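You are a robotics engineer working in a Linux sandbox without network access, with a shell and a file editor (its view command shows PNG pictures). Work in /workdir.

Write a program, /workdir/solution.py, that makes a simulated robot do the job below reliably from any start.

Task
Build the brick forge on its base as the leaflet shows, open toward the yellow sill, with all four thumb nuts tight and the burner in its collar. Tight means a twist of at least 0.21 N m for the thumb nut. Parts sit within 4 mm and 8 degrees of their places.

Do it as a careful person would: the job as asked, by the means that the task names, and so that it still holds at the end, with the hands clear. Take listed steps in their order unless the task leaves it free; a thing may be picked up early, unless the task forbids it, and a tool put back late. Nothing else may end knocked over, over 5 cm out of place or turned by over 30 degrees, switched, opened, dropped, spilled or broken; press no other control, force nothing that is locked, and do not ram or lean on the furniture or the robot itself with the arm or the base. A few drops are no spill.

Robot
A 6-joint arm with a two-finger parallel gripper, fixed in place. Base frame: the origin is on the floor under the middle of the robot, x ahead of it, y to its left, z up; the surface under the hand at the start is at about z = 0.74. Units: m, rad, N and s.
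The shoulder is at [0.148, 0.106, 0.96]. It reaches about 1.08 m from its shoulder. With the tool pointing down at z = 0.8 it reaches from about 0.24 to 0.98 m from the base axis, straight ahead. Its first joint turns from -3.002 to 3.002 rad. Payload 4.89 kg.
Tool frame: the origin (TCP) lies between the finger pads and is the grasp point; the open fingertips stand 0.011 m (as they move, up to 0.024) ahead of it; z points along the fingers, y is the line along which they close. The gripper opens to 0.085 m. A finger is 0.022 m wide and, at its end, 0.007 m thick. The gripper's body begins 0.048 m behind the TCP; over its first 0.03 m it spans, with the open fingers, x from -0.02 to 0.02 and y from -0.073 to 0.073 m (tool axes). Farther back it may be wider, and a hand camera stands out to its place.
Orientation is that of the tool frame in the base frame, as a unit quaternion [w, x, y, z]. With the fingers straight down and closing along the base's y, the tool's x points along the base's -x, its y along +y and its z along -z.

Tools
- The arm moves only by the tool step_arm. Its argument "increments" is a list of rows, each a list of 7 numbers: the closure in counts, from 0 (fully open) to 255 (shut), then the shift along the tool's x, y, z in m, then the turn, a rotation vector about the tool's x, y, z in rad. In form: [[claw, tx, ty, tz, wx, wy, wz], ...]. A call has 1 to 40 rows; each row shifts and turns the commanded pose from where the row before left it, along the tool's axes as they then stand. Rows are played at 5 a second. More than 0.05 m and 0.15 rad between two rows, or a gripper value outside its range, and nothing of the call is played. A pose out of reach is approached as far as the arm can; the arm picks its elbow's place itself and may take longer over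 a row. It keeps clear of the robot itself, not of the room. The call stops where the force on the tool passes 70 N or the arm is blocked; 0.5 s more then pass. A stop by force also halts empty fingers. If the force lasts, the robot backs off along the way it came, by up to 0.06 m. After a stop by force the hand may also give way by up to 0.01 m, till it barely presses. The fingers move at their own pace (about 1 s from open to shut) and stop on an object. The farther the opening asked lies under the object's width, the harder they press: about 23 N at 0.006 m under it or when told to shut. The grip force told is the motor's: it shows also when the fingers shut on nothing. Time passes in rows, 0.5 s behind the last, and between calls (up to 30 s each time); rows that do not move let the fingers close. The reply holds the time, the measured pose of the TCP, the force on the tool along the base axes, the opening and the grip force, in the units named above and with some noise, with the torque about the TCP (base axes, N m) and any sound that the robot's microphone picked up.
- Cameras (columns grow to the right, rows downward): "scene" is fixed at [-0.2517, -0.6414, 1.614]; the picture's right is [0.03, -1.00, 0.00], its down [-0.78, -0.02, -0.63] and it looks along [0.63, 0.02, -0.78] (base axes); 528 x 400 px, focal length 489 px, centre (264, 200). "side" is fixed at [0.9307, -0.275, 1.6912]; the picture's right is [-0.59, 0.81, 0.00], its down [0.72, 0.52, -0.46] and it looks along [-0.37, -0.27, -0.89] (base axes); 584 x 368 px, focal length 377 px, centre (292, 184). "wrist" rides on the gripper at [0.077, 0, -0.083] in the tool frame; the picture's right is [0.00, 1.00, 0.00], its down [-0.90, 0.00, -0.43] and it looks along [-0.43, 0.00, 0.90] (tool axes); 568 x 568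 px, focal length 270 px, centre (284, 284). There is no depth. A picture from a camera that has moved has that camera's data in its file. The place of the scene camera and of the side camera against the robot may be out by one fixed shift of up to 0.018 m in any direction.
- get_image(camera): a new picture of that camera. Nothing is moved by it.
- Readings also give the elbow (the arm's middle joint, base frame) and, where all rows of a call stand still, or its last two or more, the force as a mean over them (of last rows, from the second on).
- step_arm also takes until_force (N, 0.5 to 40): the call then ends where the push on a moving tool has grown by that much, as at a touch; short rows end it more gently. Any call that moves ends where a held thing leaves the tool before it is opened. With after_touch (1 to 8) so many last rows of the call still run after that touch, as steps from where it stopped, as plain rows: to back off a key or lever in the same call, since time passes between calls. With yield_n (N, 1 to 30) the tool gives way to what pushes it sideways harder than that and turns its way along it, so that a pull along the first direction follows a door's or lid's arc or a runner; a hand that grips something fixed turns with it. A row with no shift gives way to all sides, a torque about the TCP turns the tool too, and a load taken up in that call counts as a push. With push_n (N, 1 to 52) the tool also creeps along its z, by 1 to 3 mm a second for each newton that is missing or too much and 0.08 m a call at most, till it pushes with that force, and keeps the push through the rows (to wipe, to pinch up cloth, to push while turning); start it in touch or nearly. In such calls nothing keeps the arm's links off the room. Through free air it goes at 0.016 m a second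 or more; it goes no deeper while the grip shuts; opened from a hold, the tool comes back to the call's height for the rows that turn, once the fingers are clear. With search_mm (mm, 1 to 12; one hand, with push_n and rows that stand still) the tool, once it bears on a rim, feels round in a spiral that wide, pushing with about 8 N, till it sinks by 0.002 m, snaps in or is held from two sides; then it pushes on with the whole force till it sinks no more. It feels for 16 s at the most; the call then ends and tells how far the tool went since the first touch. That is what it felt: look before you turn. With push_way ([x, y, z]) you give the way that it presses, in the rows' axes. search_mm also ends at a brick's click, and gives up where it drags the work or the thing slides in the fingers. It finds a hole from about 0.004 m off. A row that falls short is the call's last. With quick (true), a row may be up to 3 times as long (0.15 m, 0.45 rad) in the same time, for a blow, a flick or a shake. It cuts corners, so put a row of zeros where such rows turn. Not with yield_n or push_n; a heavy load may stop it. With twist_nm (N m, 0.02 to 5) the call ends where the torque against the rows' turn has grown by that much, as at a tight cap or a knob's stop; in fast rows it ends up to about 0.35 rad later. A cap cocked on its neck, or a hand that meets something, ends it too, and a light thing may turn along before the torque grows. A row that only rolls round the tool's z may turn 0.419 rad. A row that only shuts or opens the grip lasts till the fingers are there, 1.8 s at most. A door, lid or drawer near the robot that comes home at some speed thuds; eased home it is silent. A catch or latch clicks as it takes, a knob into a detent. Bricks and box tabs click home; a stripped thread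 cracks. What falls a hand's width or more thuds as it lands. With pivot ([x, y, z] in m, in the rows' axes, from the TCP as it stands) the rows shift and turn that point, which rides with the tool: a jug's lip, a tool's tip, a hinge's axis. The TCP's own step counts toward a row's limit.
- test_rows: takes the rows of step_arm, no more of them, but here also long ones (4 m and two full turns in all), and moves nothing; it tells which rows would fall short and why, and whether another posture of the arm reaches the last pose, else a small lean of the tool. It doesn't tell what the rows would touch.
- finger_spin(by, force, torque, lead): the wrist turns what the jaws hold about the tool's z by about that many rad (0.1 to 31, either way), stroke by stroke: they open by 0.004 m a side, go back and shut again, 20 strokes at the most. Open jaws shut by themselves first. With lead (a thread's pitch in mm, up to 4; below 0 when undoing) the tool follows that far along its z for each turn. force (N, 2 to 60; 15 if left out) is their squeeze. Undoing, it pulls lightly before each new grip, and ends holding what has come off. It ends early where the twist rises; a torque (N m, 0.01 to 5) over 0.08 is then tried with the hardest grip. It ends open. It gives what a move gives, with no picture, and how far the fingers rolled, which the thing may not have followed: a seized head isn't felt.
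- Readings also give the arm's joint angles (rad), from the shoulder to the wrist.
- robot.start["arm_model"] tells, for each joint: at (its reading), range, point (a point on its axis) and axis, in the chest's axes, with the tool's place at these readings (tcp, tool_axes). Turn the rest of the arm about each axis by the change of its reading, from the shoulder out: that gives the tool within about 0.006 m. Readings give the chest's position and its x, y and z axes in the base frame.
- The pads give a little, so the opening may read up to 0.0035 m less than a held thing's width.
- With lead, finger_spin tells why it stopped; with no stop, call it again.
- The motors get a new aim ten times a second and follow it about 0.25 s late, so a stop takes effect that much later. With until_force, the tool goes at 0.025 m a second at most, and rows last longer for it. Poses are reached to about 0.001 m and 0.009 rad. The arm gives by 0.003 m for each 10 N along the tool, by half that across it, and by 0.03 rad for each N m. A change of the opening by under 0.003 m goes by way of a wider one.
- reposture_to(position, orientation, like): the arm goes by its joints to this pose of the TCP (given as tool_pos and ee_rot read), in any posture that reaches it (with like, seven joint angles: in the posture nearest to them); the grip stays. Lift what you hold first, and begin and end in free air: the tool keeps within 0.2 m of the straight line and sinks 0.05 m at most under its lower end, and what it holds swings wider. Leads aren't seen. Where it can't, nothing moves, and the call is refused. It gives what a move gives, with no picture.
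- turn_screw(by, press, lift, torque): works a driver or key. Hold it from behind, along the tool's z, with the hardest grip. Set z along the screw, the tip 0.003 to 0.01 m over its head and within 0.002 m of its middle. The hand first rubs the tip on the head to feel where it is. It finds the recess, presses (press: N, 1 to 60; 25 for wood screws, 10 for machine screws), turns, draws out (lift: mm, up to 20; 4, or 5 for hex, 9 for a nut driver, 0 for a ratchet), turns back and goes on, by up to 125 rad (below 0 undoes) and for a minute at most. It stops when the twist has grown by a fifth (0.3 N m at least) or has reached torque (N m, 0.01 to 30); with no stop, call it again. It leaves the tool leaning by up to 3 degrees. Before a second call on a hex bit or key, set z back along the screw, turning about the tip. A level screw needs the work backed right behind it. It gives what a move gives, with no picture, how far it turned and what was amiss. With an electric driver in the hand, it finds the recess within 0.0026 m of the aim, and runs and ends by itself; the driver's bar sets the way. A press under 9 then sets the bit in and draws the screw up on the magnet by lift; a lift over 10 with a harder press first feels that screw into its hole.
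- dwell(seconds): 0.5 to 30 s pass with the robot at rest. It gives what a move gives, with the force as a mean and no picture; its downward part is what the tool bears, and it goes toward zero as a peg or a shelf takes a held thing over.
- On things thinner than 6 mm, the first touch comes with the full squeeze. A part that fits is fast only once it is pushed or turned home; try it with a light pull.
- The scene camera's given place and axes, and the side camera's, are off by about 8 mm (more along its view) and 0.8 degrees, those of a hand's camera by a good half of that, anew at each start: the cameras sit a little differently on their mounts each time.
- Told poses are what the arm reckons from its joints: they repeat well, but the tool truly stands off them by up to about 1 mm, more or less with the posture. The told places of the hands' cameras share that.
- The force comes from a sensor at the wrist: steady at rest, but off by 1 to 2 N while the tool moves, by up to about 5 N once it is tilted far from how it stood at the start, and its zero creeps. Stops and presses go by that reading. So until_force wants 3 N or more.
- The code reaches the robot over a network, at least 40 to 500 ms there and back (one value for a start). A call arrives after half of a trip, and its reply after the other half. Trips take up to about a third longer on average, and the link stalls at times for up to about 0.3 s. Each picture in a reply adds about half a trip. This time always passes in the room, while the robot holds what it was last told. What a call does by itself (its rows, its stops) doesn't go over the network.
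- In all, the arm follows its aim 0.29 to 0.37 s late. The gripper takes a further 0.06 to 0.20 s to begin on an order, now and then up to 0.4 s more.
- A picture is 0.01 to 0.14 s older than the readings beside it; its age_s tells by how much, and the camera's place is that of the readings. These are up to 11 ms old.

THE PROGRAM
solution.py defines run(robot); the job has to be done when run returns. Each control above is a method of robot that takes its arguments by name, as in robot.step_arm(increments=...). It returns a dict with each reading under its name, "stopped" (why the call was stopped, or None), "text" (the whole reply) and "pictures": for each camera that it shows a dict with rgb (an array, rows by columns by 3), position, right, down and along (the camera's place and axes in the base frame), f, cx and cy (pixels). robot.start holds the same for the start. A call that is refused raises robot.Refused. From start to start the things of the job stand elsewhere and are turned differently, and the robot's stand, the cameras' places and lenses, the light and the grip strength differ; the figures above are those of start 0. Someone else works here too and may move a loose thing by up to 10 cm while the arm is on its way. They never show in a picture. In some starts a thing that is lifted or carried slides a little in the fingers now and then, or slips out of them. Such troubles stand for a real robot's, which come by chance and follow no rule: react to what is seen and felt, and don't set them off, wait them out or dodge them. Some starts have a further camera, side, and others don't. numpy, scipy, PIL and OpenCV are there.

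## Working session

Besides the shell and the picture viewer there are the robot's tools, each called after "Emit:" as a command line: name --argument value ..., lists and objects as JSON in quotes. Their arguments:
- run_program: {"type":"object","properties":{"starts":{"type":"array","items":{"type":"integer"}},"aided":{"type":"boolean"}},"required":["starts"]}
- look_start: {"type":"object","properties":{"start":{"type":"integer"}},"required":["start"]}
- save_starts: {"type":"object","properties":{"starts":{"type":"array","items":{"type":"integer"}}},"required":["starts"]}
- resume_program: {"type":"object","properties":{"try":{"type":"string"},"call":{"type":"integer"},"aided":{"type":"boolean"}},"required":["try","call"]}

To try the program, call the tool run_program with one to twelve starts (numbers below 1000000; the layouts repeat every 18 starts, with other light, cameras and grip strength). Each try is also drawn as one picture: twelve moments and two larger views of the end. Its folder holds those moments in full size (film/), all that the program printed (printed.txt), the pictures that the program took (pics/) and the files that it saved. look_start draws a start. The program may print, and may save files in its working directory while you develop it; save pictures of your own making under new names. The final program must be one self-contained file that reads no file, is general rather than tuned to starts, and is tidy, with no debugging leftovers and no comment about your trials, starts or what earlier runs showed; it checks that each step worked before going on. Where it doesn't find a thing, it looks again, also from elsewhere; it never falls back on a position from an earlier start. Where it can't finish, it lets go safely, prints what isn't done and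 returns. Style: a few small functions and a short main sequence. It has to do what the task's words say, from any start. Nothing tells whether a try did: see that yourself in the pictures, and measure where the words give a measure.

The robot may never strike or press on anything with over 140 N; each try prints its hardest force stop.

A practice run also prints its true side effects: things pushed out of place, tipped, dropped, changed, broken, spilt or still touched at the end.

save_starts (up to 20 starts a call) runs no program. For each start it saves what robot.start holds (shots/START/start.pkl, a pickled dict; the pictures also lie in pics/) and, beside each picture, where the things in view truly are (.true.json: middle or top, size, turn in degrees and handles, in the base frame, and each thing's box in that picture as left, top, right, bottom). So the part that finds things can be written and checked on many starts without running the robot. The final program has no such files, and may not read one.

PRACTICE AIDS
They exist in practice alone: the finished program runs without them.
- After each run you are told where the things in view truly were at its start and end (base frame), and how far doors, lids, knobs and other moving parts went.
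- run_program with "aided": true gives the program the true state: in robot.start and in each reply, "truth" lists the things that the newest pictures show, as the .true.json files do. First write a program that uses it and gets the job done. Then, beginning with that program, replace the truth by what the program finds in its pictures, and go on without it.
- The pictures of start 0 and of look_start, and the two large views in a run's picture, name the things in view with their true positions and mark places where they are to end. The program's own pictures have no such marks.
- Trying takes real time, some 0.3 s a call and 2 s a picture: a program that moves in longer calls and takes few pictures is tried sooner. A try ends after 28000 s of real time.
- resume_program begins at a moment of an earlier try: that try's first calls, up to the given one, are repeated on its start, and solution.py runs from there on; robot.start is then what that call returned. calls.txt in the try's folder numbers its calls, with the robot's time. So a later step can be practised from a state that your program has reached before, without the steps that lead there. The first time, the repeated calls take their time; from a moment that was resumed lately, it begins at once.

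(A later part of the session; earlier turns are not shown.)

```bash
cd /workdir && ls && wc -l src/* && cat src/a_model.py src/b_vision.py
```

```text
pics
runs
shots
solution.py
src
start0
tools
v
  210 src/a_model.py
  158 src/b_vision.py
  150 src/c_arm.py
  111 src/d_find.py
  131 src/e_plan.py
  190 src/f_bench.py
  273 src/g_job.py
 1223 total
"""Builds the brick forge: three courses of bricks, the roof, four thumb nuts and the burner.

The wrist camera is calibrated on the bench, and every part is found by fitting its edges to the
pictures.  Each part is looked at before it is picked, again in the hand, and again in its place.
"""
import contextlib
import functools
import itertools
from collections import Counter, namedtuple

import cv2
import numpy as np
from scipy import ndimage
from scipy.optimize import least_squares
from scipy.spatial.transform import Rotation

X, Y, Z = np.eye(3)


# ---------------------------------------------------------------- geometry

def pose(position=(0, 0, 0), turn=(0, 0, 0)):
    frame = np.eye(4)
    frame[:3, :3] = Rotation.from_rotvec(turn).as_matrix()
    frame[:3, 3] = position
    return frame


def shifted(frame, step):
    return pose(step) @ frame


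def carry(frame, points):
    return points @ frame[:3, :3].T + frame[:3, 3]


def turn_of(frame):
    return Rotation.from_matrix(frame[:3, :3]).as_rotvec()


def unit(vector):
    return vector / (np.linalg.norm(vector, axis=-1, keepdims=True) + 1e-12)


def heading(angle):
    return np.array([np.cos(angle), np.sin(angle), 0])


def bearing(vector):
    return np.arctan2(vector[1], vector[0])


def wrap(angle):
    return (angle + np.pi) % (2 * np.pi) - np.pi


def swing(start, end):
    """The shortest turn that takes one direction to another."""
    axis = np.cross(start, end)
    return unit(axis) * np.arctan2(np.linalg.norm(axis), start @ end)


def apart(a, b):
    return np.linalg.norm(a[:3, 3] - b[:3, 3])


def tilt(frame):
    return np.arccos(frame[2, 2].clip(-1, 1))


inv = np.linalg.inv

# ---------------------------------------------------------------- the things

Solid = namedtuple("Solid", "middle half round")


def block(x, y, z):
    """A box from its spans in mm; a single number is a span to both sides."""
    spans = np.array([(-s, s) if np.isscalar(s) else s for s in (x, y, z)]) / 1000
    return Solid(spans.mean(1), abs(spans[:, 1] - spans[:, 0]) / 2, False)


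def drum(radius, z, x=0, y=0):
    return block((x - radius, x + radius), (y - radius, y + radius), z)._replace(round=True)


def brick(length, *holes):
    return [block(length / 2, 18, 16)], [(x, 0, z, 5) for x in holes for z in (-16, 16)]


RODS = [(x, y) for y in (52, -52) for x in (-82, 82)]
BENCH, FLOOR, ROD_TOP = 0.74, 0.764, 0.892

# Solids and the rims of holes (x, y, z, radius in mm).  The base has its sill toward -y.
MODELS = {
    "long": brick(200, -82, 82),
    "medium": brick(140, -52, 52),
    "short": brick(103, 33.5),
    "plain": brick(125),
    "roof": ([block(100, 70, 11), drum(16, (11, 41))], [(x, y, 11, 5) for x, y in RODS] + [(0, 0, 41, 12)]),
    "nut": ([drum(14.3, (-3, 8)), drum(9, (-8, -3))], [(0, 0, 8, 4), (0, 0, -8, 4)]),
    "burner": ([drum(16, (27, 42)), drum(11, (-61.5, 30)), drum(15, (-16.5, -10.5)), drum(4, (40, 61.5))], []),
    "base": ([block(100, (-100, 70), (-18, 0)), block(115, (-105, 85), (-24, -18)),
              block(60, (-105, -100), (-18, 0))] + [drum(4, (0, 128), x, y) for x, y in RODS], []),
    "leaflet": ([block(1, 210, (0, 320))], []),
}
BRICKS = ("long", "medium", "short", "plain")
WIDTHS = {"roof": 0.032, "nut": 0.030, "burner": 0.032, **dict.fromkeys(BRICKS, 0.036)}

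# The first solid's log colour ratios (red / green, green / blue) less the bench's, and their spread.
TINTS = {"long": (-.10, .14, .16), "medium": (0, .15, .16), "short": (-.15, 0, .16), "plain": (.07, .03, .16),
         "roof": (-.20, -.13, .2), "base": (-.07, .22, .2), "nut": (-.02, .4, .4), "burner": (-.33, -.45, .4)}


def fingertip(opening):
    """How far the fingertips stand ahead of the tool's origin."""
    return 0.024 - 1.8 * opening ** 2


def hand_solids(opening):
    gap, tip = opening * 500, fingertip(opening) * 1000
    finger = [(11, 0, 8, tip - 20, tip), (12, 0, 13, tip - 40, tip - 20), (19, 0, 34, -48, tip - 40)]
    return [block(x, (side * (gap + inner), side * (gap + outer)), (back, front))
            for x, inner, outer, back, front in finger for side in (-1, 1)] + [
        block(8, 60 + gap * 0.32, (-60, -48)), block(20, 60 + gap * 0.32, (-100, -57)), drum(40, (-200, -100)),
        block((-56, -28), 19, (-130, -83)), block((68, 98), 20, (-115, -84)), block((56, 68), 20, (-115, -91))]


def grid(*spans):
    return np.stack(np.meshgrid(*spans, indexing="ij"), -1).reshape(-1, len(spans))


def skin(solids, step):
    """Points on the solids' surfaces, about one step apart."""
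    out = []
    for middle, half, is_round in solids:
        spans = [np.linspace(-1, 1, int(2 * h / step) + 2) for h in half]
        points = np.vstack([grid(*[(-1, 1) if j == i else spans[j] for j in range(3)]) for i in range(3)])
        if is_round:
            points[:, :2] = unit(points[:, :2]) * abs(points[:, :2]).max(1, keepdims=True)
        out.append(middle + points * half)
    return np.vstack(out)


def hidden(solids, frame, eye, points):
    """Whether the way from each point to the eye leads through one of the solids."""
    to_local = inv(frame)
    points = carry(to_local, points)
    way = carry(to_local, eye) - points + 1e-9
    out = np.zeros(len(points), bool)
    for middle, half, is_round in solids:
        p, half = points - middle, half - 0.0003
        first, last = np.sort([(-half - p) / way, (half - p) / way], axis=0)
        if is_round:
            a, b = (way[:, :2] ** 2).sum(1), (p * way)[:, :2].sum(1)
            root = np.sqrt(np.maximum(b * b - a * ((p[:, :2] ** 2).sum(1) - half[0] ** 2), 0))
            first[:, :2], last[:, :2] = ((-b - root) / a)[:, None], ((-b + root) / a)[:, None]
        out |= first.max(1).clip(min=0) < last.min(1).clip(max=1)
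    return out


def edges(kind, eye):
    """Points along a thing's edges and outline for this eye, with the edges' directions."""
    def line(middle, axis, half):
        steps = np.linspace(-1, 1, int(half / 0.002) + 3)[1:-1, None]
        return np.hstack([middle + steps * half * axis, np.tile(axis, (len(steps), 1))])

    def circle(middle, radius):
        spokes = np.array([heading(a) for a in np.linspace(0, 2 * np.pi, int(radius * 1500) + 10, False)])
        return np.hstack([middle + radius * spokes, np.cross(Z, spokes)])

    solids, holes = MODELS[kind]
    out = [circle(np.array(hole[:3]) / 1000, hole[3] / 1000) for hole in holes]
    for middle, half, is_round in solids:
        if is_round:
            toward = eye - middle
            spread = np.arccos(min(1, half[0] / np.hypot(*toward[:2])))
            out += [circle(middle + side * half[2] * Z, half[0]) for side in (-1, 1)]
            out += [line(middle + half[0] * heading(bearing(toward) + side * spread), Z, half[2]) for side in (-1, 1)]
        else:
            for i, axis in enumerate(np.eye(3)):
                for corner in grid(*[(0,) if j == i else (-1, 1) for j in range(3)]):
                    toward = eye - middle - corner * half
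                    # Faces that are seen edge-on show no edges of their own.
                    breadths = corner * toward * 2 * half.prod() / half[i] / half / (toward @ toward)
                    if breadths.max() > 0.01:
                        out.append(line(middle + corner * half, axis, half[i]))
    return np.hsplit(np.vstack(out), 2)


def inside(solids, points, margin):
    return any((abs(points - middle) < half + margin).all(1).any() for middle, half, _ in solids)


class Thing:
    """A thing at its pose, with how well the pictures bear it out and the grips that have been tried on it."""

    def __init__(self, kind, frame, support=0.0):
        self.kind, self.frame, self.support = kind, frame, support
        self.solids, self.holes = MODELS[kind]
        self.tried = []

    def points(self, step):
        return carry(self.frame, skin(self.solids, step))

    def clashes(self, other):
        gap = apart(self.frame, other.frame)
        return gap < 0.015 or gap < 0.3 and any(inside(a.solids, carry(inv(a.frame), b.points(0.008)), -0.004)
                                                for a, b in ((self, other), (other, self)))


# ---------------------------------------------------------------- seeing

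GLARE = np.log(244)


class Camera:
    """How the wrist camera truly sits against its told place, and how it shows the bench's wood."""
    mount, wood = np.eye(4), np.zeros(3, "f4")


class View:
    """A picture of the wrist camera, with the camera's place and the hand that is in the way."""

    def __init__(self, picture, tool, opening, camera):
        self.rgb, self.f = picture["rgb"], picture["f"]
        self.centre = np.array([picture["cx"], picture["cy"]]) - 0.5
        self.told = pose(picture["position"])
        self.told[:3, :3] = np.column_stack([picture[axis] for axis in ("right", "down", "along")])
        self.tool, self.opening, self.camera = tool, opening, camera
        smooth = cv2.GaussianBlur(self.rgb.astype("f4"), (0, 0), 0.7)
        self.shade = smooth @ np.array([[.33, 1.5, 0], [.34, -1.5, 1.2], [.33, 0, -1.2]], "f4")
        self.logs = np.log(smooth + 4) @ np.array([[1, 0, 0], [-1, 1, 1], [0, -1, 0]], "f4")

    @property
    def frame(self):
        return self.told @ self.camera.mount

    @property
    def eye(self):
        return self.frame[:3, 3]

    def project(self, points):
        local = carry(inv(self.frame), points)
        return self.centre + self.f * local[..., :2] / local[..., 2:].clip(min=1e-3)

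    def rays(self, pixels):
        return unit(np.c_[(pixels - self.centre) / self.f, np.ones(len(pixels))] @ self.frame[:3, :3].T)

    def on_plane(self, pixels, height):
        rays = self.rays(pixels)
        return self.eye + rays * ((height - self.eye[2]) / rays[:, 2:].clip(max=-1e-3))

    def shows(self, points, others=()):
        pixels = self.project(points)
        free = ((pixels > 3) & (pixels < np.array(self.rgb.shape[1::-1]) - 4)).all(1)
        hand = [s._replace(half=s.half + 0.0015) for s in hand_solids(self.opening)[:8]]
        free &= ~hidden(hand, self.tool, self.eye, points)
        for other in others:
            free &= ~hidden(other.solids, other.frame, self.eye, points)
        return free

    def tint(self, pixels):
        return sample(self.logs, pixels) - self.camera.wood


def sample(image, pixels):
    rows = np.asarray(pixels, "f4").reshape(len(pixels), -1, 2)
    values = cv2.remap(image, rows, None, cv2.INTER_LINEAR, borderMode=cv2.BORDER_REPLICATE)
    return values.reshape(pixels.shape[:-1] + image.shape[2:])


def wood_colour(views):
    logs = np.vstack([view.logs[::4, ::4].reshape(-1, 3) for view in views])
    return np.median(logs[(logs[:, 0] > 0.12) & (logs[:, 0] > logs[:, 1]) & (logs[:, 2] > 3.3)], axis=0)


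def camera_mount(views):
    """The camera's true place against its told one, from spots that several pictures show."""
    sift, spots = cv2.SIFT_create(1500, contrastThreshold=0.008), []
    for view in views:
        keys, codes = sift.detectAndCompute(cv2.cvtColor(view.rgb, cv2.COLOR_RGB2GRAY), None)
        pixels = np.array([key.pt for key in keys]) - 0.25
        free = view.shows(view.eye + 0.3 * view.rays(pixels))
        spots.append((np.c_[(pixels - view.centre) / view.f, np.ones(len(pixels))][free], codes[free]))
    pairs = [(i, j, spots[i][0][best.queryIdx], spots[j][0][best.trainIdx])
             for i, j in itertools.combinations(range(len(views)), 2)
             for best, second in cv2.BFMatcher().knnMatch(spots[i][1], spots[j][1], k=2)
             if best.distance < 0.75 * second.distance]
    first, second, ray_a, ray_b = map(np.array, zip(*pairs))

    def misses(mount):
        frames = np.array([view.told for view in views]) @ pose(mount[:3], mount[3:])
        a = unit(np.einsum("nij,nj->ni", frames[first, :3, :3], ray_a))
        b = unit(np.einsum("nij,nj->ni", frames[second, :3, :3], ray_b))
        line = frames[second, :3, 3] - frames[first, :3, 3]
        scale = np.sqrt((np.cross(a, line) ** 2 + np.cross(b, line) ** 2).sum(1))
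        return np.r_[views[0].f * (line * np.cross(a, b)).sum(1) / scale, mount / 0.01]

    mount = np.zeros(6)
    for tolerance in (3, 1, 0.3):
        mount = least_squares(misses, mount, loss="cauchy", f_scale=tolerance, x_scale=0.001).x
    return pose(mount[:3], mount[3:])


def edge_misses(thing, view, reach, others):
    """For the visible edge points: the way across to the picture's edge (pixels), how clear
    that edge is (0 to 1), and how a small move of the thing would shift them."""
    points, ways = edges(thing.kind, carry(inv(thing.frame), view.eye))
    points, ways = carry(thing.frame, points), ways @ thing.frame[:3, :3].T
    free = view.shows(points, [thing, *others])
    if not free.any():
        return np.zeros((0, 8))
    points, ways = points[free], ways[free]
    pixels = view.project(points)
    along = unit(view.project(points + 1e-4 * ways) - pixels)
    across = along[:, ::-1] * (1, -1)
    steps = np.arange(-reach - 1, reach + 1.1, 0.5)
    probes = pixels[:, None] + steps[:, None] * across[:, None]
    profile = sum(sample(view.shade, probes + side * along[:, None]) for side in (-1.3, 0, 1.3)) / 3
    slope = np.linalg.norm(profile[:, 2:] - profile[:, :-2], axis=2) / (profile[..., 0].mean(1)[:, None] + 15)
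    left, mid, right = slope[:, :-2], slope[:, 1:-1], slope[:, 2:]
    clear = ((mid - 0.015) / 0.05).clip(0, 1) * ((mid >= left) & (mid > right))
    best = np.arange(len(points)), (clear * mid ** 0.5 * np.exp(-1.5 * (steps[2:-2] / reach) ** 2)).argmax(1)
    miss = steps[2:-2][best[1]] + 0.25 * ((right - left) / (2 * mid - left - right).clip(min=1e-6))[best].clip(-1, 1)
    gain = np.column_stack([((view.project(points + 1e-4 * axis) - pixels) * across).sum(1) for axis in (X, Y, Z)])
    return np.column_stack([miss, clear[best], 1e4 * gain, 1e4 * np.cross(points - thing.frame[:3, 3], gain)])


def fit(thing, views, slack, others=(), reaches=(10, 7, 5, 3, 2, 2)):
    """The thing, moved so that its edges lie on those in the pictures.  slack tells how far it
    may be off along and about its own axes; its support is the share of edges that were met."""
    start, thing = thing.frame, Thing(thing.kind, thing.frame.copy())
    axes = np.kron(np.eye(2), start[:3, :3])
    firmness = axes / np.square(slack) @ axes.T
    for reach in reaches:
        found = np.vstack([edge_misses(thing, view, reach, others) for view in views])
        miss, clear, gain = found[:, 0], found[:, 1], found[:, 2:]
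        gone = np.r_[thing.frame[:3, 3] - start[:3, 3], turn_of(thing.frame @ inv(start))]
        step = np.zeros(6)
        for _ in range(5):
            weighted = gain.T * clear / (1 + ((miss - gain @ step) / (0.25 * reach)) ** 2)
            step = np.linalg.solve(weighted @ gain + firmness, weighted @ miss - firmness @ gone)
        thing.frame[:3, :3] = pose(turn=step[3:])[:3, :3] @ thing.frame[:3, :3]
        thing.frame[:3, 3] += step[:3]
        thing.support = (clear * (abs(miss - gain @ step) < 0.9)).sum() / max(len(miss), 30)
    return thing


def likeness(thing, views, others):
    """How well the pictures bear out a thing's colour and the dark of its holes (0 to 1)."""
    face = carry(thing.frame, skin(thing.solids[:1], 0.006))
    tints = np.vstack([view.tint(view.project(face))[view.shows(face, [thing, *others])] for view in views])
    if len(tints) < 10:
        return 0.0
    *colour, spread = TINTS[thing.kind]
    dark = []
    for view, (x, y, z, radius) in itertools.product(views, thing.holes):
        spots = carry(thing.frame, ((x, y, z) + radius * grid((0, -1.7, 1.7), (0, -1.7, 1.7), [0])) / 1000)
        facing = np.sign(z) * thing.frame[:3, 2] @ unit(view.eye - spots[0])
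        if facing > 0.6 and view.shows(spots, [thing, *others]).all():
            light = view.tint(view.project(spots))[:, 2]
            dark.append(light[0] < np.median(light) - 0.25)
    lit = tints[tints[:, 2] >= np.percentile(tints[:, 2], 0 if thing.solids[0].round else 65)]
    coloured = lit[lit[:, 2] + views[0].camera.wood[2] < GLARE, :2]
    alike = np.exp(-((np.median(coloured, axis=0) - colour) ** 2).sum() / spread ** 2) if 2 * len(coloured) > len(lit) else 0.85
    return alike * (0.6 + 0.4 * np.mean(dark) if dark else 0.9)
```

```bash
cd /workdir && cat src/c_arm.py src/d_find.py
```

```text
# ---------------------------------------------------------------- the arm

SHOULDER = np.array([0.06, 0, 0.96])
DOWN = pose(turn=np.pi * Y)
OPEN = 0.085
TWIST, LEAST_TWIST = 0.30, 0.235


class Trouble(Exception):
    """A step that did not go as planned."""


def upright(position, yaw, lean=0.0):
    """A pose of the tool that points down; a negative lean lowers the camera's side."""
    return pose(position, yaw * Z) @ DOWN @ pose(turn=lean * Y)


def wrist(position, way):
    """For a tool that points this way: the wrist's three joints, and the tool's pose at no roll."""
    hub = position - 0.242 * way
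    out = hub - SHOULDER
    side = heading(bearing(out) + np.arccos(min(1, 0.134 / np.hypot(*out[:2]))))
    ahead = unit(np.cross(way, side))
    frame = pose(position)
    frame[:3, :3] = np.column_stack([-ahead, np.cross(ahead, way), way])
    return np.array([hub, hub - 0.1 * ahead, hub - 0.1 * ahead - 0.134 * side]), frame


def roll_of(tool):
    return turn_of(inv(wrist(tool[:3, 3], tool[:3, 2])[1]) @ tool)[2]


def reachable(tool):
    joints, level = wrist(tool[:3, 3], tool[:3, 2])
    return (0.2 < np.linalg.norm(joints[2] - SHOULDER) < 0.813 and abs(roll_of(tool)) < 2.9
            and level[:3, 1] @ (joints[1] - joints[2]) > 0.06)


def raised(tool, height):
    """The tool lifted to at least this height, and drawn in as far as the arm's reach requires."""
    tool = shifted(tool, max(0, height - tool[2, 3]) * Z)
    inward = unit((SHOULDER - tool[:3, 3]) * (1, 1, 0))
    return next(filter(reachable, (shifted(tool, step * inward) for step in np.arange(0, 0.3, 0.01))), tool)


def above(tool, height):
    """The tool drawn back from a thing: upward, but square to the line along which it closes."""
    return shifted(tool, height * unit(Z - tool[2, 1] * tool[:3, 1]))


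def path(start, end, stride=0.045):
    """Poses a row apart on the straight way, on which the wrist rolls within its range."""
    rolls = roll_of(start), roll_of(end)
    for count in itertools.count(int(apart(start, end) / stride) + 1):
        frames = [start]
        for share in np.arange(1, count + 1) / count:
            mixed = start + share * (end - start)
            frames.append(wrist(mixed[:3, 3], unit(mixed[:3, 2]))[1] @ pose(turn=np.interp(share, (0, 1), rolls) * Z))
            if np.linalg.norm(turn_of(inv(frames[-2]) @ frames[-1])) > 0.14:
                break
        else:
            return frames[1:]


class Arm:
    """The robot, with the pose last commanded (aim) and what it holds (load, in the tool's frame)."""

    def __init__(self, robot):
        self.robot, self.reading, self.camera = robot, robot.start, Camera()
        self.aim, self.claw, self.load, self.twist = self.tool, 0, None, TWIST

    @property
    def tool(self):
        frame = pose(self.reading["tool_pos"])
        frame[:3, :3] = Rotation.from_quat(np.roll(self.reading["ee_rot"], -1)).as_matrix()
        return frame

    @property
    def opening(self):
        return self.reading["width"]

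    @property
    def held(self):
        return Thing(self.load.kind, self.tool @ self.load.frame)

    def holding(self, frame, height=0.0):
        """The pose of the tool that holds its load this high over the given pose."""
        return shifted(frame, height * Z) @ inv(self.load.frame)

    def play(self, frames, **options):
        """Goes through these poses; tells whether it got to the last one."""
        steps = [inv(a) @ b for a, b in zip([self.aim, *frames], frames)]
        rows = [[self.claw, *step[:3, 3].tolist(), *turn_of(step).tolist()] for step in steps]
        for first in range(0, len(rows), 40):
            self.reading = self.robot.step_arm(increments=rows[first:first + 40], **options)
            if self.reading["stopped"]:
                break
        miss = frames[-1][:3, 3] - self.tool[:3, 3]
        arrived = not self.reading["stopped"] and np.linalg.norm(miss) < 0.008
        # The joints stick a little, so that one reading tells the commanded pose only in part.
        trust = 0.3 if apart(self.aim, frames[-1]) > 0.005 else 0
        self.aim = shifted(self.tool, (1 - trust) * miss) if arrived else self.tool
        if self.load and self.opening < 0.006:
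            self.load = None
            raise Trouble("it slipped out of the fingers")
        return arrived

    def move(self, *goals, stride=0.045):
        frames = [frame for a, b in zip([self.aim, *goals], goals) for frame in path(a, b, stride)]
        if not self.play(frames + frames[-1:] * 2):
            raise Trouble(f"the arm was held up ({self.reading['stopped']})")

    def feel(self, goal, force, stride=0.002):
        """A slow move that ends at a touch; tells whether the way was free."""
        return self.play(path(self.aim, goal, stride), until_force=force)

    def grip(self, opening):
        self.claw = int(round(255 * (1 - min(opening, OPEN) / OPEN)))
        self.play([self.aim] * 3)

    def release(self, opening):
        self.load = None
        self.grip(opening)
        self.move(raised(above(self.aim, 0.045), 0), stride=0.015)

    def wriggle(self):
        """Presses lightly downward and feels round for a way past a ledge."""
        self.play([self.aim] * 2, push_n=6, search_mm=2, push_way=(-self.aim[2, :3]).tolist())
        self.aim = self.tool

    def spin(self):
        """Screws on what is between the fingers; tells whether it came up tight.
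        Where the fingers slip on a nut that sinks no more, it asks for less twist."""
        for _ in range(8):
            self.reading = self.robot.finger_spin(by=31, torque=self.twist, lead=1.25)
            sunk = self.aim[2, 3] - self.tool[2, 3]
            self.aim, self.claw = self.tool, int(255 * (1 - min(self.opening, OPEN) / OPEN))
            if "rose to the torque" in (self.reading["stopped"] or ""):
                return True
            if sunk < 0.0008:
                if self.twist == LEAST_TWIST:
                    break
                self.twist = max(self.twist - 0.035, LEAST_TWIST)
        return False

    def look(self):
        picture = self.robot.get_image(camera="wrist")["pictures"]["wrist"]
        return View(picture, self.tool, self.opening, self.camera)



# ---------------------------------------------------------------- finding

LOOSE = [0.01] * 3 + [0.25] * 3
FLAT = [0.01, 0.01, 0.01, 1e-5, 1e-5, 0.1]
ROLLS = (0, -0.4, 0.4, np.pi / 2)
CONVINCING = {"base": 0.45, "roof": 0.5, "nut": 0.5, "burner": 0.38, **dict.fromkeys(BRICKS, 0.53)}


def rectangles(view, kinds, height, cell=0.003):
    """Where the picture shows the level top face of one of these kinds: (score, kind, frame)."""
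    middle = view.on_plane(view.centre[None] * (1, 0.75), height)[0]
    count = int(min(0.42, 1.1 * (view.eye[2] - height)) / cell)
    span = np.arange(-count, count + 1) * cell
    points = middle + grid(span, span, [0])
    free = view.shows(points).reshape(len(span), -1)
    tint = view.tint(view.project(points).reshape(len(span), -1, 2))
    alike = {kind: (np.exp(-((tint[..., :2] - TINTS[kind][:2]) ** 2).sum(2) / 0.012) * free).astype("f4") for kind in kinds}
    for degrees in range(0, 180, 5):
        spin = cv2.getRotationMatrix2D((count, count), -degrees, 1)
        turned = cv2.warpAffine(tint * np.array([2, 2, 1], "f4"), spin, free.shape, borderMode=cv2.BORDER_REPLICATE)
        slopes = np.gradient(turned, axis=(0, 1))
        for kind in kinds:
            rows, columns = np.rint(MODELS[kind][0][0].half[:2] / cell).astype(int).tolist()
            ends = np.linalg.norm(cv2.blur(slopes[0], (2 * columns - 3, 1)), axis=2)
            sides = np.linalg.norm(cv2.blur(slopes[1], (1, rows)), axis=2)
            ends, sides = cv2.dilate(ends, np.ones((3, 1))), cv2.dilate(sides, np.ones((1, 3)))
            rim = [np.roll(ends, s * rows, 0) for s in (-1, 1)]
            rim += [np.roll(sides, (s * rows // 2, t * columns), (0, 1)) for s in (-1, 1) for t in (-1, 1)]
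            score = 6 / sum(0.16 / edge.clip(1e-4, 0.16) for edge in rim)
            score *= cv2.blur(cv2.warpAffine(alike[kind], spin, free.shape), (2 * columns - 3, 2 * rows - 3))
            for i, j in np.argwhere((score > 0.35) & (score == cv2.dilate(score, np.ones((11, 11))))):
                yield score[i, j], kind, pose(middle, np.radians(degrees) * Z) @ pose((span[i], span[j], 0))


def patches(view, kind, height):
    """Where the picture shows a patch of a nut's yellow or the burner's blue: (score, kind, frame)."""
    sign, size, limits = (1, 0.008, (0.14, 0.25, 0.38)) if kind == "nut" else (-1, 0.016, (0.22, 0.33))
    colour = sign * (view.logs[..., 1] - view.camera.wood[1])
    for limit in limits:
        labels, _ = ndimage.label(ndimage.binary_fill_holes(ndimage.binary_opening(colour > limit, iterations=2)))
        for index in ndimage.value_indices(labels, ignore_value=0).values():
            points = view.on_plane(np.column_stack(index[::-1]), height)
            middle = points.mean(0)
            spreads, axes = np.linalg.eigh(np.cov(points.T))
            misfit = np.hypot(np.sqrt(spreads[2]) / size - 1, np.sqrt(abs(spreads[1])) / 0.0075 - 1)
            if misfit < 0.7 and view.shows(middle[None])[0]:
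                yield (1 - misfit) * (0.7 + 0.8 * limit), kind, pose(middle, bearing(axes[:, 2]) * Z)


def guesses(view, kinds, level):
    """Hints of things that rest at about this level, each with the ways in which it may lie there."""
    for group, height in ((BRICKS, 0.036), (["roof"], 0.038), (["base"], 0.024)):
        for score, kind, frame in rectangles(view, group, level + height) if set(group) & set(kinds) else ():
            middle, half, _ = MODELS[kind][0][0]
            turns, rolls = (0, np.pi) if kind in ("short", "base") else [0], ROLLS if kind in BRICKS else [0]
            yield score, kind, [frame @ pose(-half[2] * Z, turn * Z) @ pose(-middle, roll * X) for turn, roll in grid(turns, rolls)]
    for score, kind, frame in patches(view, "nut", level + 0.017) if "nut" in kinds else ():
        yield score, kind, nut_poses(frame[:3, 3] - 0.005 * Z)
    for score, kind, frame in patches(view, "burner", level + 0.088) if "burner" in kinds else ():
        yield score, kind, [shifted(frame, -0.022 * Z)]
    for score, kind, frame in patches(view, "burner", level + 0.02) if "burner" in kinds else ():
        yield score, kind, [frame @ pose(turn=side * np.pi / 2 * Y) @ pose(-0.02 * Z) for side in (-1, 1)]


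def nut_poses(middle):
    leans = [0 * X, np.pi * X] + [lean * heading(turn) for lean in (0.8, np.pi / 2) for turn in np.arange(6) * np.pi / 3]
    return [pose(middle, lean) for lean in leans]


def recognise(kind, frames, views, others, slack=LOOSE):
    """The best fit from these starting poses; its support also tells of its colour and holes."""
    things = [fit(Thing(kind, frame), views, FLAT if kind == "base" else slack, others) for frame in frames]
    for thing in things:
        thing.support *= likeness(thing, views, others)
    return max(things, key=lambda thing: thing.support)


def discover(missing, views, known=(), level=BENCH, plausible=lambda frame: True):
    """Those of the missing things (a list of kinds) that the pictures show beside the known ones."""
    missing, known, found, tried, doubtful = list(missing), list(known), [], [], []

    def wanted(thing):
        return thing.kind in missing and plausible(thing.frame) and not any(map(thing.clashes, known + found))

    def accept(thing):
        if thing.support > CONVINCING[thing.kind] and wanted(thing):
            found.append(thing)
            missing.remove(thing.kind)

    hints = [hint for view in views for hint in guesses(view, missing, level)]
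    for _, kind, frames in sorted(hints, key=lambda hint: -hint[0]):
        guess = Thing(kind, shifted(frames[0], 0.006 * Z))
        if not any(kind == old.kind and apart(guess.frame, old.frame) < 0.007 for old in tried) and wanted(guess):
            tried.append(guess)
            near = [other for other in known + found if apart(other.frame, guess.frame) < 0.25]
            thing = recognise(kind, frames, [view for view in views if view.shows(guess.points(0.02)).any()], near)
            accept(thing) if thing.support > 0.72 else doubtful.append(thing)
    for thing in sorted(doubtful, key=lambda thing: -thing.support):
        accept(thing)
    return found


def find_leaflet(desk, views):
    """The leaflet, which leans back behind the base."""
    starts = [desk @ pose((ahead, left, 0), turn * Z) @ pose(turn=np.pi / 6 * Y)
              for ahead, left, turn in grid((0.15, 0.19, 0.23), (-0.04, 0, 0.04), (-0.2, 0, 0.2))]
    slack = [0.02, 0.03, 0.02, 0.03, 1e-4, 0.1]
    fits = [fit(Thing("leaflet", start), views, slack, reaches=(20, 14, 10, 7, 5, 3, 2)) for start in starts]
    return max(fits, key=lambda thing: thing.support)
```

```bash
cd /workdir && cat src/e_plan.py src/f_bench.py
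```

```text
# ---------------------------------------------------------------- planning

CELL, CELLS = 0.002, 800
Grip = namedtuple("Grip", "cost frame")
Plan = namedtuple("Plan", "cost thing grip opening goal release")


def disc(size):
    return cv2.getStructuringElement(cv2.MORPH_ELLIPSE, (size, size))


class Ground:
    """What the pictures have shown of the bench itself: bare wood, mat, or something else."""

    def __init__(self, desk):
        self.corner = desk[:2, 3] - CELL * CELLS / 2
        self.points = grid(*self.corner[:, None] + CELL * (np.arange(CELLS) + 0.5), [BENCH + 0.009])
        self.wood, self.mat, self.covered = np.zeros((3, CELLS, CELLS), "u1")
        ahead, left, _ = carry(inv(desk), self.points).T.reshape(3, CELLS, CELLS)
        self.walls = (ahead > 0.4) | (left < -0.63)
        self.heights = np.full((CELLS, CELLS), BENCH, "f4")

    def cells(self, points):
        return tuple(((points[:, :2] - self.corner) / CELL).astype(int).clip(0, CELLS - 1).T)

    def note(self, views, things):
        for view in views:
            pixels = view.project(self.points).reshape(CELLS, CELLS, 2)
            red, green, light = cv2.blur(view.tint(pixels), (3, 3)).transpose(2, 0, 1)
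            lit = (light > -1) & ((pixels > 0) & (pixels < 2 * view.centre)).all(2)
            self.wood |= cv2.morphologyEx((lit & (np.hypot(red, green) < 0.13)).astype("u1"), cv2.MORPH_OPEN, disc(3))
            self.mat |= cv2.morphologyEx((lit & (red < -0.31) & (green > -0.06)).astype("u1"), cv2.MORPH_OPEN, disc(5))
        for thing in things:
            self.covered[self.cells(thing.points(0.004))] = 1
        mats, only_mat = np.zeros_like(self.mat), cv2.morphologyEx(self.mat & ~self.wood, cv2.MORPH_OPEN, disc(5))
        labels, _ = ndimage.label(cv2.dilate(only_mat, disc(25)))
        for index in ndimage.value_indices(labels * only_mat, ignore_value=0).values():
            if len(index[0]) > 1500:
                corners = cv2.boxPoints(cv2.minAreaRect(np.column_stack(index[::-1]).astype("f4")))
                cv2.fillConvexPoly(mats, np.rint(corners).astype("i4"), 1)
        bare = cv2.morphologyEx(self.wood | self.mat | cv2.dilate(self.covered, disc(17)), cv2.MORPH_CLOSE, disc(9))
        self.heights = (BENCH + np.where(bare, 0.009 * mats, 0.04) + self.walls).astype("f4")


class Relief:
    """The heights of all that stands on the bench, as maps with ever wider margins."""

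    def __init__(self, ground, things):
        self.cells, self.heights = ground.cells, ground.heights.copy()
        for thing in things:
            points = thing.points(0.0015)
            np.maximum.at(self.heights, self.cells(points), points[:, 2].astype("f4"))
        self.maps = [cv2.dilate(self.heights, disc(size)) + 0.002 for size in (3, 5, 9)]

    def cramp(self, points):
        """How tight it is for these points: nothing with ample room, infinite if they would touch."""
        cells = self.cells(points)
        return next((cost for heights, cost in zip(self.maps, (np.inf, 6, 2)) if (heights[cells] > points[:, 2]).any()), 0)

    def room(self, tool, width):
        """The cost and the opening of the best way to stand here round a thing of this width."""
        if not reachable(tool) or self.cramp(wrist_points(tool)) == np.inf:
            return np.inf, 0
        strain = 0.2 * abs(roll_of(tool)) + 12 * (np.pi - tilt(tool)) ** 3
        return min((strain + cost + self.cramp(carry(tool, hand_points(width + spare))), width + spare)
                   for cost, spare in ((0, 0.016), (2, 0.010), (5, 0.006)))


@functools.cache
def hand_points(opening):
    solids = hand_solids(opening)
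    body = [solid._replace(half=solid.half + 0.002) for solid in solids[6:]]
    return np.vstack([skin(solids[:6] + body, 0.005), skin([drum(50, (-300, -200))], 0.02)])


def wrist_points(tool):
    return (wrist(tool[:3, 3], tool[:3, 2])[0][:, None] + 0.065 * unit(grid(*[(-1, 0, 1)] * 3))).reshape(-1, 3)


def grip_at(kind, spot, turn, lean=0.0):
    """The pose of the tool that has the middles of its pads at this spot."""
    return upright(spot, turn, lean) @ pose((0.010 - fingertip(WIDTHS[kind])) * Z)


def brick_grips(kind):
    """Across a brick near its middle or else toward an end, also where it lies on its side."""
    alongs = [x for x in (0, 7, -7, 15, -15, 25, -25, 40, -40, 55, -55) if abs(x) + 11 < 1000 * MODELS[kind][0][0].half[0]]
    heights = [(0, 2), (0, 7), (0, 11), (-np.pi / 2, 10), (-np.pi / 2, 14)]
    for x, (roll, z), lean, turn in itertools.product(alongs, heights, range(-50, 51, 10), (0, np.pi)):
        frame = grip_at(kind, (x / 1000, 0, z / 1000), turn, np.radians(lean))
        yield Grip(abs(x) / 6 + z / 3 + abs(lean) / 5, pose(turn=roll * X) @ frame)


def round_grips(kind):
    """Across the round head of a thing, from every side, with the middles of the pads or else nearer their tips."""
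    head, most_lean, holds = {
        "roof": (26, 50, [(0, 0, 0), (2, 0, 6)]), "burner": (35, 90, [(0, 0, 0)]),
        "nut": (2.5, 180, [(0, 0, 3.5), (3, 0, 6.5), (7, 0, 9.5), (9, 4, 8), (9, -4, 8), (12, 7, 9.5), (12, -7, 9.5)])}[kind]
    for (cost, aside, back), lean, turn in itertools.product(holds, range(-most_lean, most_lean + 1, 10), range(0, 360, 15)):
        frame = grip_at(kind, head / 1000 * Z, np.radians(turn), np.radians(lean))
        yield Grip(cost + abs(lean) / 5, frame @ pose(np.array([aside, 0, -back]) / 1000))


@functools.cache
def grips(kind):
    """The ways to hold a thing, as poses of the tool in the thing's frame, the best first."""
    hand, body = hand_solids(WIDTHS[kind] + 0.012), skin(MODELS[kind][0], 0.004)
    ways = brick_grips(kind) if kind in BRICKS else round_grips(kind)
    return sorted((grip for grip in ways if not inside(hand, carry(inv(grip.frame), body), 0.003)), key=lambda grip: grip.cost)


def plan(thing, goals, relief, ways, rise=0.03):
    """The best of these grips with which the thing can be both taken and set down at a goal,
    coming down to it by this much."""
    best, bound, width = None, np.inf, WIDTHS[thing.kind]
    for grip in itertools.takewhile(lambda grip: grip.cost < bound, ways):
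        tool = thing.frame @ grip.frame
        if tool[2, 2] > -0.2 or any(grip.frame is old for old in thing.tried) or not reachable(above(tool, 0.045)):
            continue
        cost, opening = relief.room(tool, width)
        cost += grip.cost + 3 * abs(tool[2, 1])
        for goal in goals:
            tool = goal @ grip.frame
            if cost < bound and reachable(shifted(tool, rise * Z)):
                more, release = relief.room(tool, width)
                if cost + more < bound:
                    bound = cost + more
                    best = Plan(bound, thing, grip.frame, opening, goal, release)
    return best


# ---------------------------------------------------------------- the bench

class Slot:
    """A part's possible poses on the base, the length of its way in, and its last nudge
    out of its neighbours' way (given in mm and degrees)."""

    def __init__(self, kind, position, turns, depth, snug=(0, 0)):
        self.kind, self.depth, self.snug = kind, depth / 1000, np.array([*snug, 0]) / 1000
        self.places = [pose(np.array(position) / 1000, np.radians(turn) * Z) for turn in turns]


def outer_course(z):
    return [Slot("long", (0, 52, z), (0, 180), 144 - z, (0, 0.8))] + [
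        Slot("short", (x, -18.5, z), [270], 144 - z, (0, -0.4)) for x in (-82, 82)]


WALLS = [*outer_course(16),
         *[Slot("medium", (side * 82, 0, 48), (90, 270), 96, (side * 0.8, 0)) for side in (-1, 1)],
         Slot("plain", (0, 52, 48), (0, 180), 32),
         *outer_course(80)]
ROOF = Slot("roof", (0, 0, 107), (0, 180), 32)
NUTS = [Slot("nut", (*RODS[corner], 126), range(0, 360, 45), 10) for corner in (0, 3, 1, 2)]
BURNER = Slot("burner", (0, 0, 164), range(0, 360, 30), 45)
SLOTS = [*WALLS, ROOF, *NUTS, BURNER]

# Poses of the tool against the base: ahead, to the left, above the bench, turned and leaning.
OVERVIEW = [(-0.02, 0, 0.33, 0, 0), (-0.02, 0.33, 0.33, 0, 0), (-0.2, 0.33, 0.33, 0, 0),
            (-0.2, 0, 0.33, 0, 0), (-0.2, -0.33, 0.33, 0, 0), (-0.02, -0.33, 0.33, 0, 0)]
CLOSE_UPS = [(-0.06, -0.04, 0.27, 1.3, -0.35), (0.03, 0.02, 0.21, 1.3, 0),
             (0.03, -0.13, 0.21, -1.3, 0.35), (0.03, 0, 0.21, 0, 0)]


def attitudes(thing):
    """The ways to set a thing down, the best first: upright or a step toward that, else as it lies.
    A nut that is upside down goes onto its rim; a brick on its side is rolled till it will tip upright."""
    lies = pose(turn=turn_of(thing.frame))
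    if tilt(thing.frame) < 0.9:
        return [pose()]
    if thing.kind in BRICKS:
        return [pose(turn=0.68 * X), lies]
    return [pose(turn=np.pi / 2 * X * (tilt(thing.frame) > 2.1)), lies] if thing.kind == "nut" else [lies]


class Bench:
    """Where everything is: the base, the leaflet, the parts that are built in and the loose ones."""

    def __init__(self, base, leaflet):
        self.base, self.leaflet, self.built, self.loose = base, leaflet, {}, []
        self.desk = pose((*leaflet.frame[:2, 3], BENCH), (bearing(leaflet.frame[:3, 1]) - np.pi / 2) * Z) @ pose(-0.18 * X)
        self.ground = Ground(self.desk)

    @property
    def forge(self):
        return [self.base] + [Thing(part.kind, self.base.frame @ part.frame) for part in self.built.values()]

    def others(self, thing=None):
        return [other for other in self.forge + self.loose + [self.leaflet] if other is not thing]

    def relief(self, without=None):
        return Relief(self.ground, self.others(without))

    def missing(self):
        needed = Counter(slot.kind for slot in SLOTS if slot not in self.built)
        return list((needed - Counter(thing.kind for thing in self.loose)).elements())

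    def plausible(self, frame):
        ahead, left, _ = carry(inv(self.desk), frame[:3, 3])
        behind, beside, _ = carry(inv(self.leaflet.frame), frame[:3, 3])
        return -0.5 < ahead < 0.32 and abs(left) < 0.6 and (behind < 0 or abs(beside) > 0.21)

    def find_parts(self, views, levels=(BENCH,)):
        for level in levels:
            self.loose += discover(self.missing(), views, self.others(), level, self.plausible)
        self.ground.note(views, self.others())

    def gone(self, thing, views):
        """Whether the pictures that would show a thing well do not bear it out."""
        others, top = self.others(thing), thing.points(0.01)
        top = top[top[:, 2] > top[:, 2].max() - 0.006]
        views = [view for view in views if apart(view.frame, thing.frame) < 0.45 and view.shows(top, others).mean() > 0.7]
        return bool(views) and recognise(thing.kind, [thing.frame], views, others).support < 0.7 * CONVINCING[thing.kind]

    def follow_base(self, views, in_the_way=()):
        """Keeps track of the base, which may slide; tells whether it was seen."""
        seen = fit(self.base, views, [0.003, 0.003, 1e-5, 1e-5, 1e-5, 0.03], [*self.others(self.base), *in_the_way])
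        if seen.support > 0.35:
            self.base = seen
        return seen is self.base

    def shelves(self, thing, attitude, relief):
        """Poses for a thing just over the clearest parts of the bare bench."""
        room = ndimage.distance_transform_edt(relief.heights < BENCH + 0.001) * CELL
        spots = carry(self.desk, grid(np.arange(-0.4, -0.1, 0.02), np.arange(-0.4, 0.41, 0.04), [0.001]))
        merit = room[relief.cells(spots)].clip(max=0.12) - 0.5 * abs(np.linalg.norm(spots[:, :2], axis=1) - 0.55).clip(min=0.1)
        body = skin(thing.solids, 0.006)
        frames = [pose(spot - carry(attitude, body)[:, 2].min() * Z, turn * Z) @ attitude
                  for spot in spots[np.argsort(-merit)[:9:3]] for turn in np.arange(8) * np.pi / 4]
        return [frame for frame in frames if not relief.cramp(carry(frame, body) + 0.004 * Z)]

    def filling(self, slot, thing, relief):
        """The best plan that takes this thing into the slot; a nut is to be held along its axis."""
        ways = [grip for grip in grips(slot.kind) if np.pi - tilt(grip.frame) < (0.1 if slot.kind == "nut" else 0.9)]
        return plan(thing, [self.base.frame @ place for place in slot.places], relief, ways, slot.depth + 0.025)

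    def put_aside(self, things, slot=None):
        """A plan that lays one of these things in the clear, so that it can go on from there toward the slot."""
        for thing in things:
            relief = self.relief(thing)
            for attitude in attitudes(thing):
                goals = self.shelves(thing, attitude, relief)
                if slot and (tilt(attitude) < 0.1 or slot is BURNER):
                    goals = [goal for goal in goals if self.filling(slot, Thing(thing.kind, goal), relief)]
                if goals and (option := plan(thing, goals, relief, grips(thing.kind))):
                    return option

    def hemmed_in(self):
        """The loose parts that would be hard to get at once the forge stands."""
        forge = [Thing(slot.kind, self.base.frame @ slot.places[0]) for slot in SLOTS[:-1]]
        relief = Relief(self.ground, forge + [self.base, self.leaflet])
        return [thing for thing in self.loose if apart(thing.frame, self.base.frame) < 0.25 and not any(
            grip.cost + relief.room(thing.frame @ grip.frame, WIDTHS[thing.kind])[0] < 10 for grip in grips(thing.kind))]


def travel(arm, bench, goal):
    """Goes up, across well above everything that stands on the bench, and down to the goal."""
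    relief, points = bench.relief(), hand_points(round(arm.opening, 2))
    if arm.load:
        points = np.vstack([points, arm.load.points(0.005)])
    for height in np.arange(ROD_TOP + 0.04, 1.2, 0.02):
        ends = raised(arm.aim, height), raised(goal, height)
        if not any(relief.cramp(carry(frame, points) - 0.025 * Z) for frame in path(*ends, 0.015)):
            break
    arm.move(*ends, goal)


def find_base(arm):
    """Looks for the base round the spot at which the scene camera is aimed."""
    scene = arm.reading["pictures"]["scene"]
    eye, way = np.array(scene["position"]), np.array(scene["along"])
    middle = eye + way * (BENCH - eye[2]) / way[2]
    for ahead, left in ((-0.1, 0), (-0.05, 0.15), (-0.05, -0.15), (-0.15, 0.35), (-0.15, -0.35)):
        lookout = pose(middle, bearing(middle - SHOULDER) * Z) @ upright((ahead, left, 0.42), 0)
        arm.move(raised(arm.aim, 1.14), raised(lookout, 0))
        view = arm.look()
        arm.camera.wood = wood_colour([view])
        for base in discover(["base"], [view]):
            return base, view
    raise Trouble("the base was not found")


def survey(arm):
    """Looks over the bench, calibrates the camera on it, and finds the things."""
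    base, first = find_base(arm)
    outward, yaw = bearing(base.frame[:3, 3]), bearing(base.frame[:3, 0])
    desk = pose((*base.frame[:2, 3], BENCH), (outward + wrap(4 * (yaw - outward)) / 4) * Z)
    views = [first]
    for *position, turn, lean in OVERVIEW + CLOSE_UPS:
        arm.move(raised(desk @ upright(position, turn, lean), 0))
        views.append(arm.look())
    arm.camera.wood, arm.camera.mount = wood_colour(views), camera_mount(views)
    wide = views[:1 + len(OVERVIEW)]
    base = next(iter(discover(["base"], wide)), base)
    bench = Bench(fit(base, views, FLAT), find_leaflet(desk, wide))
    bench.find_parts(wide)
    return bench


def look_round(arm, bench, spot, turn=0.0):
    """Looks at a spot from two sides, forgets what is gone from there and finds what has come."""
    views = []
    for side in (-0.8, 0.8):
        travel(arm, bench, raised(upright((*spot[:2], 1.05), bearing(spot) + turn + side), 0))
        arm.grip(OPEN)
        views.append(arm.look())
    if not bench.follow_base(views) and np.linalg.norm((spot - bench.base.frame[:3, 3])[:2]) < 0.15:
        bench.base = next(iter(discover(["base"], views)), bench.base)
    bench.loose = [thing for thing in bench.loose if not bench.gone(thing, views)]
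    return views


def search(arm, bench, kind):
    """Goes over the whole bench until a part of this kind is known."""
    levels = {BENCH, FLOOR} | {round(float(part.frame[2, 3] + part.solids[0].half[2]) + FLOOR, 3) for part in bench.built.values()}
    spots = carry(bench.desk, grid((0.03, -0.2), (0, 0.33, -0.33), [0]))
    for turn, spot in itertools.product((0, 1.2, -1.2), spots):
        if any(thing.kind == kind for thing in bench.loose):
            return
        bench.find_parts(look_round(arm, bench, spot, turn), sorted(levels) if (spot == spots[0]).all() else [BENCH])
```

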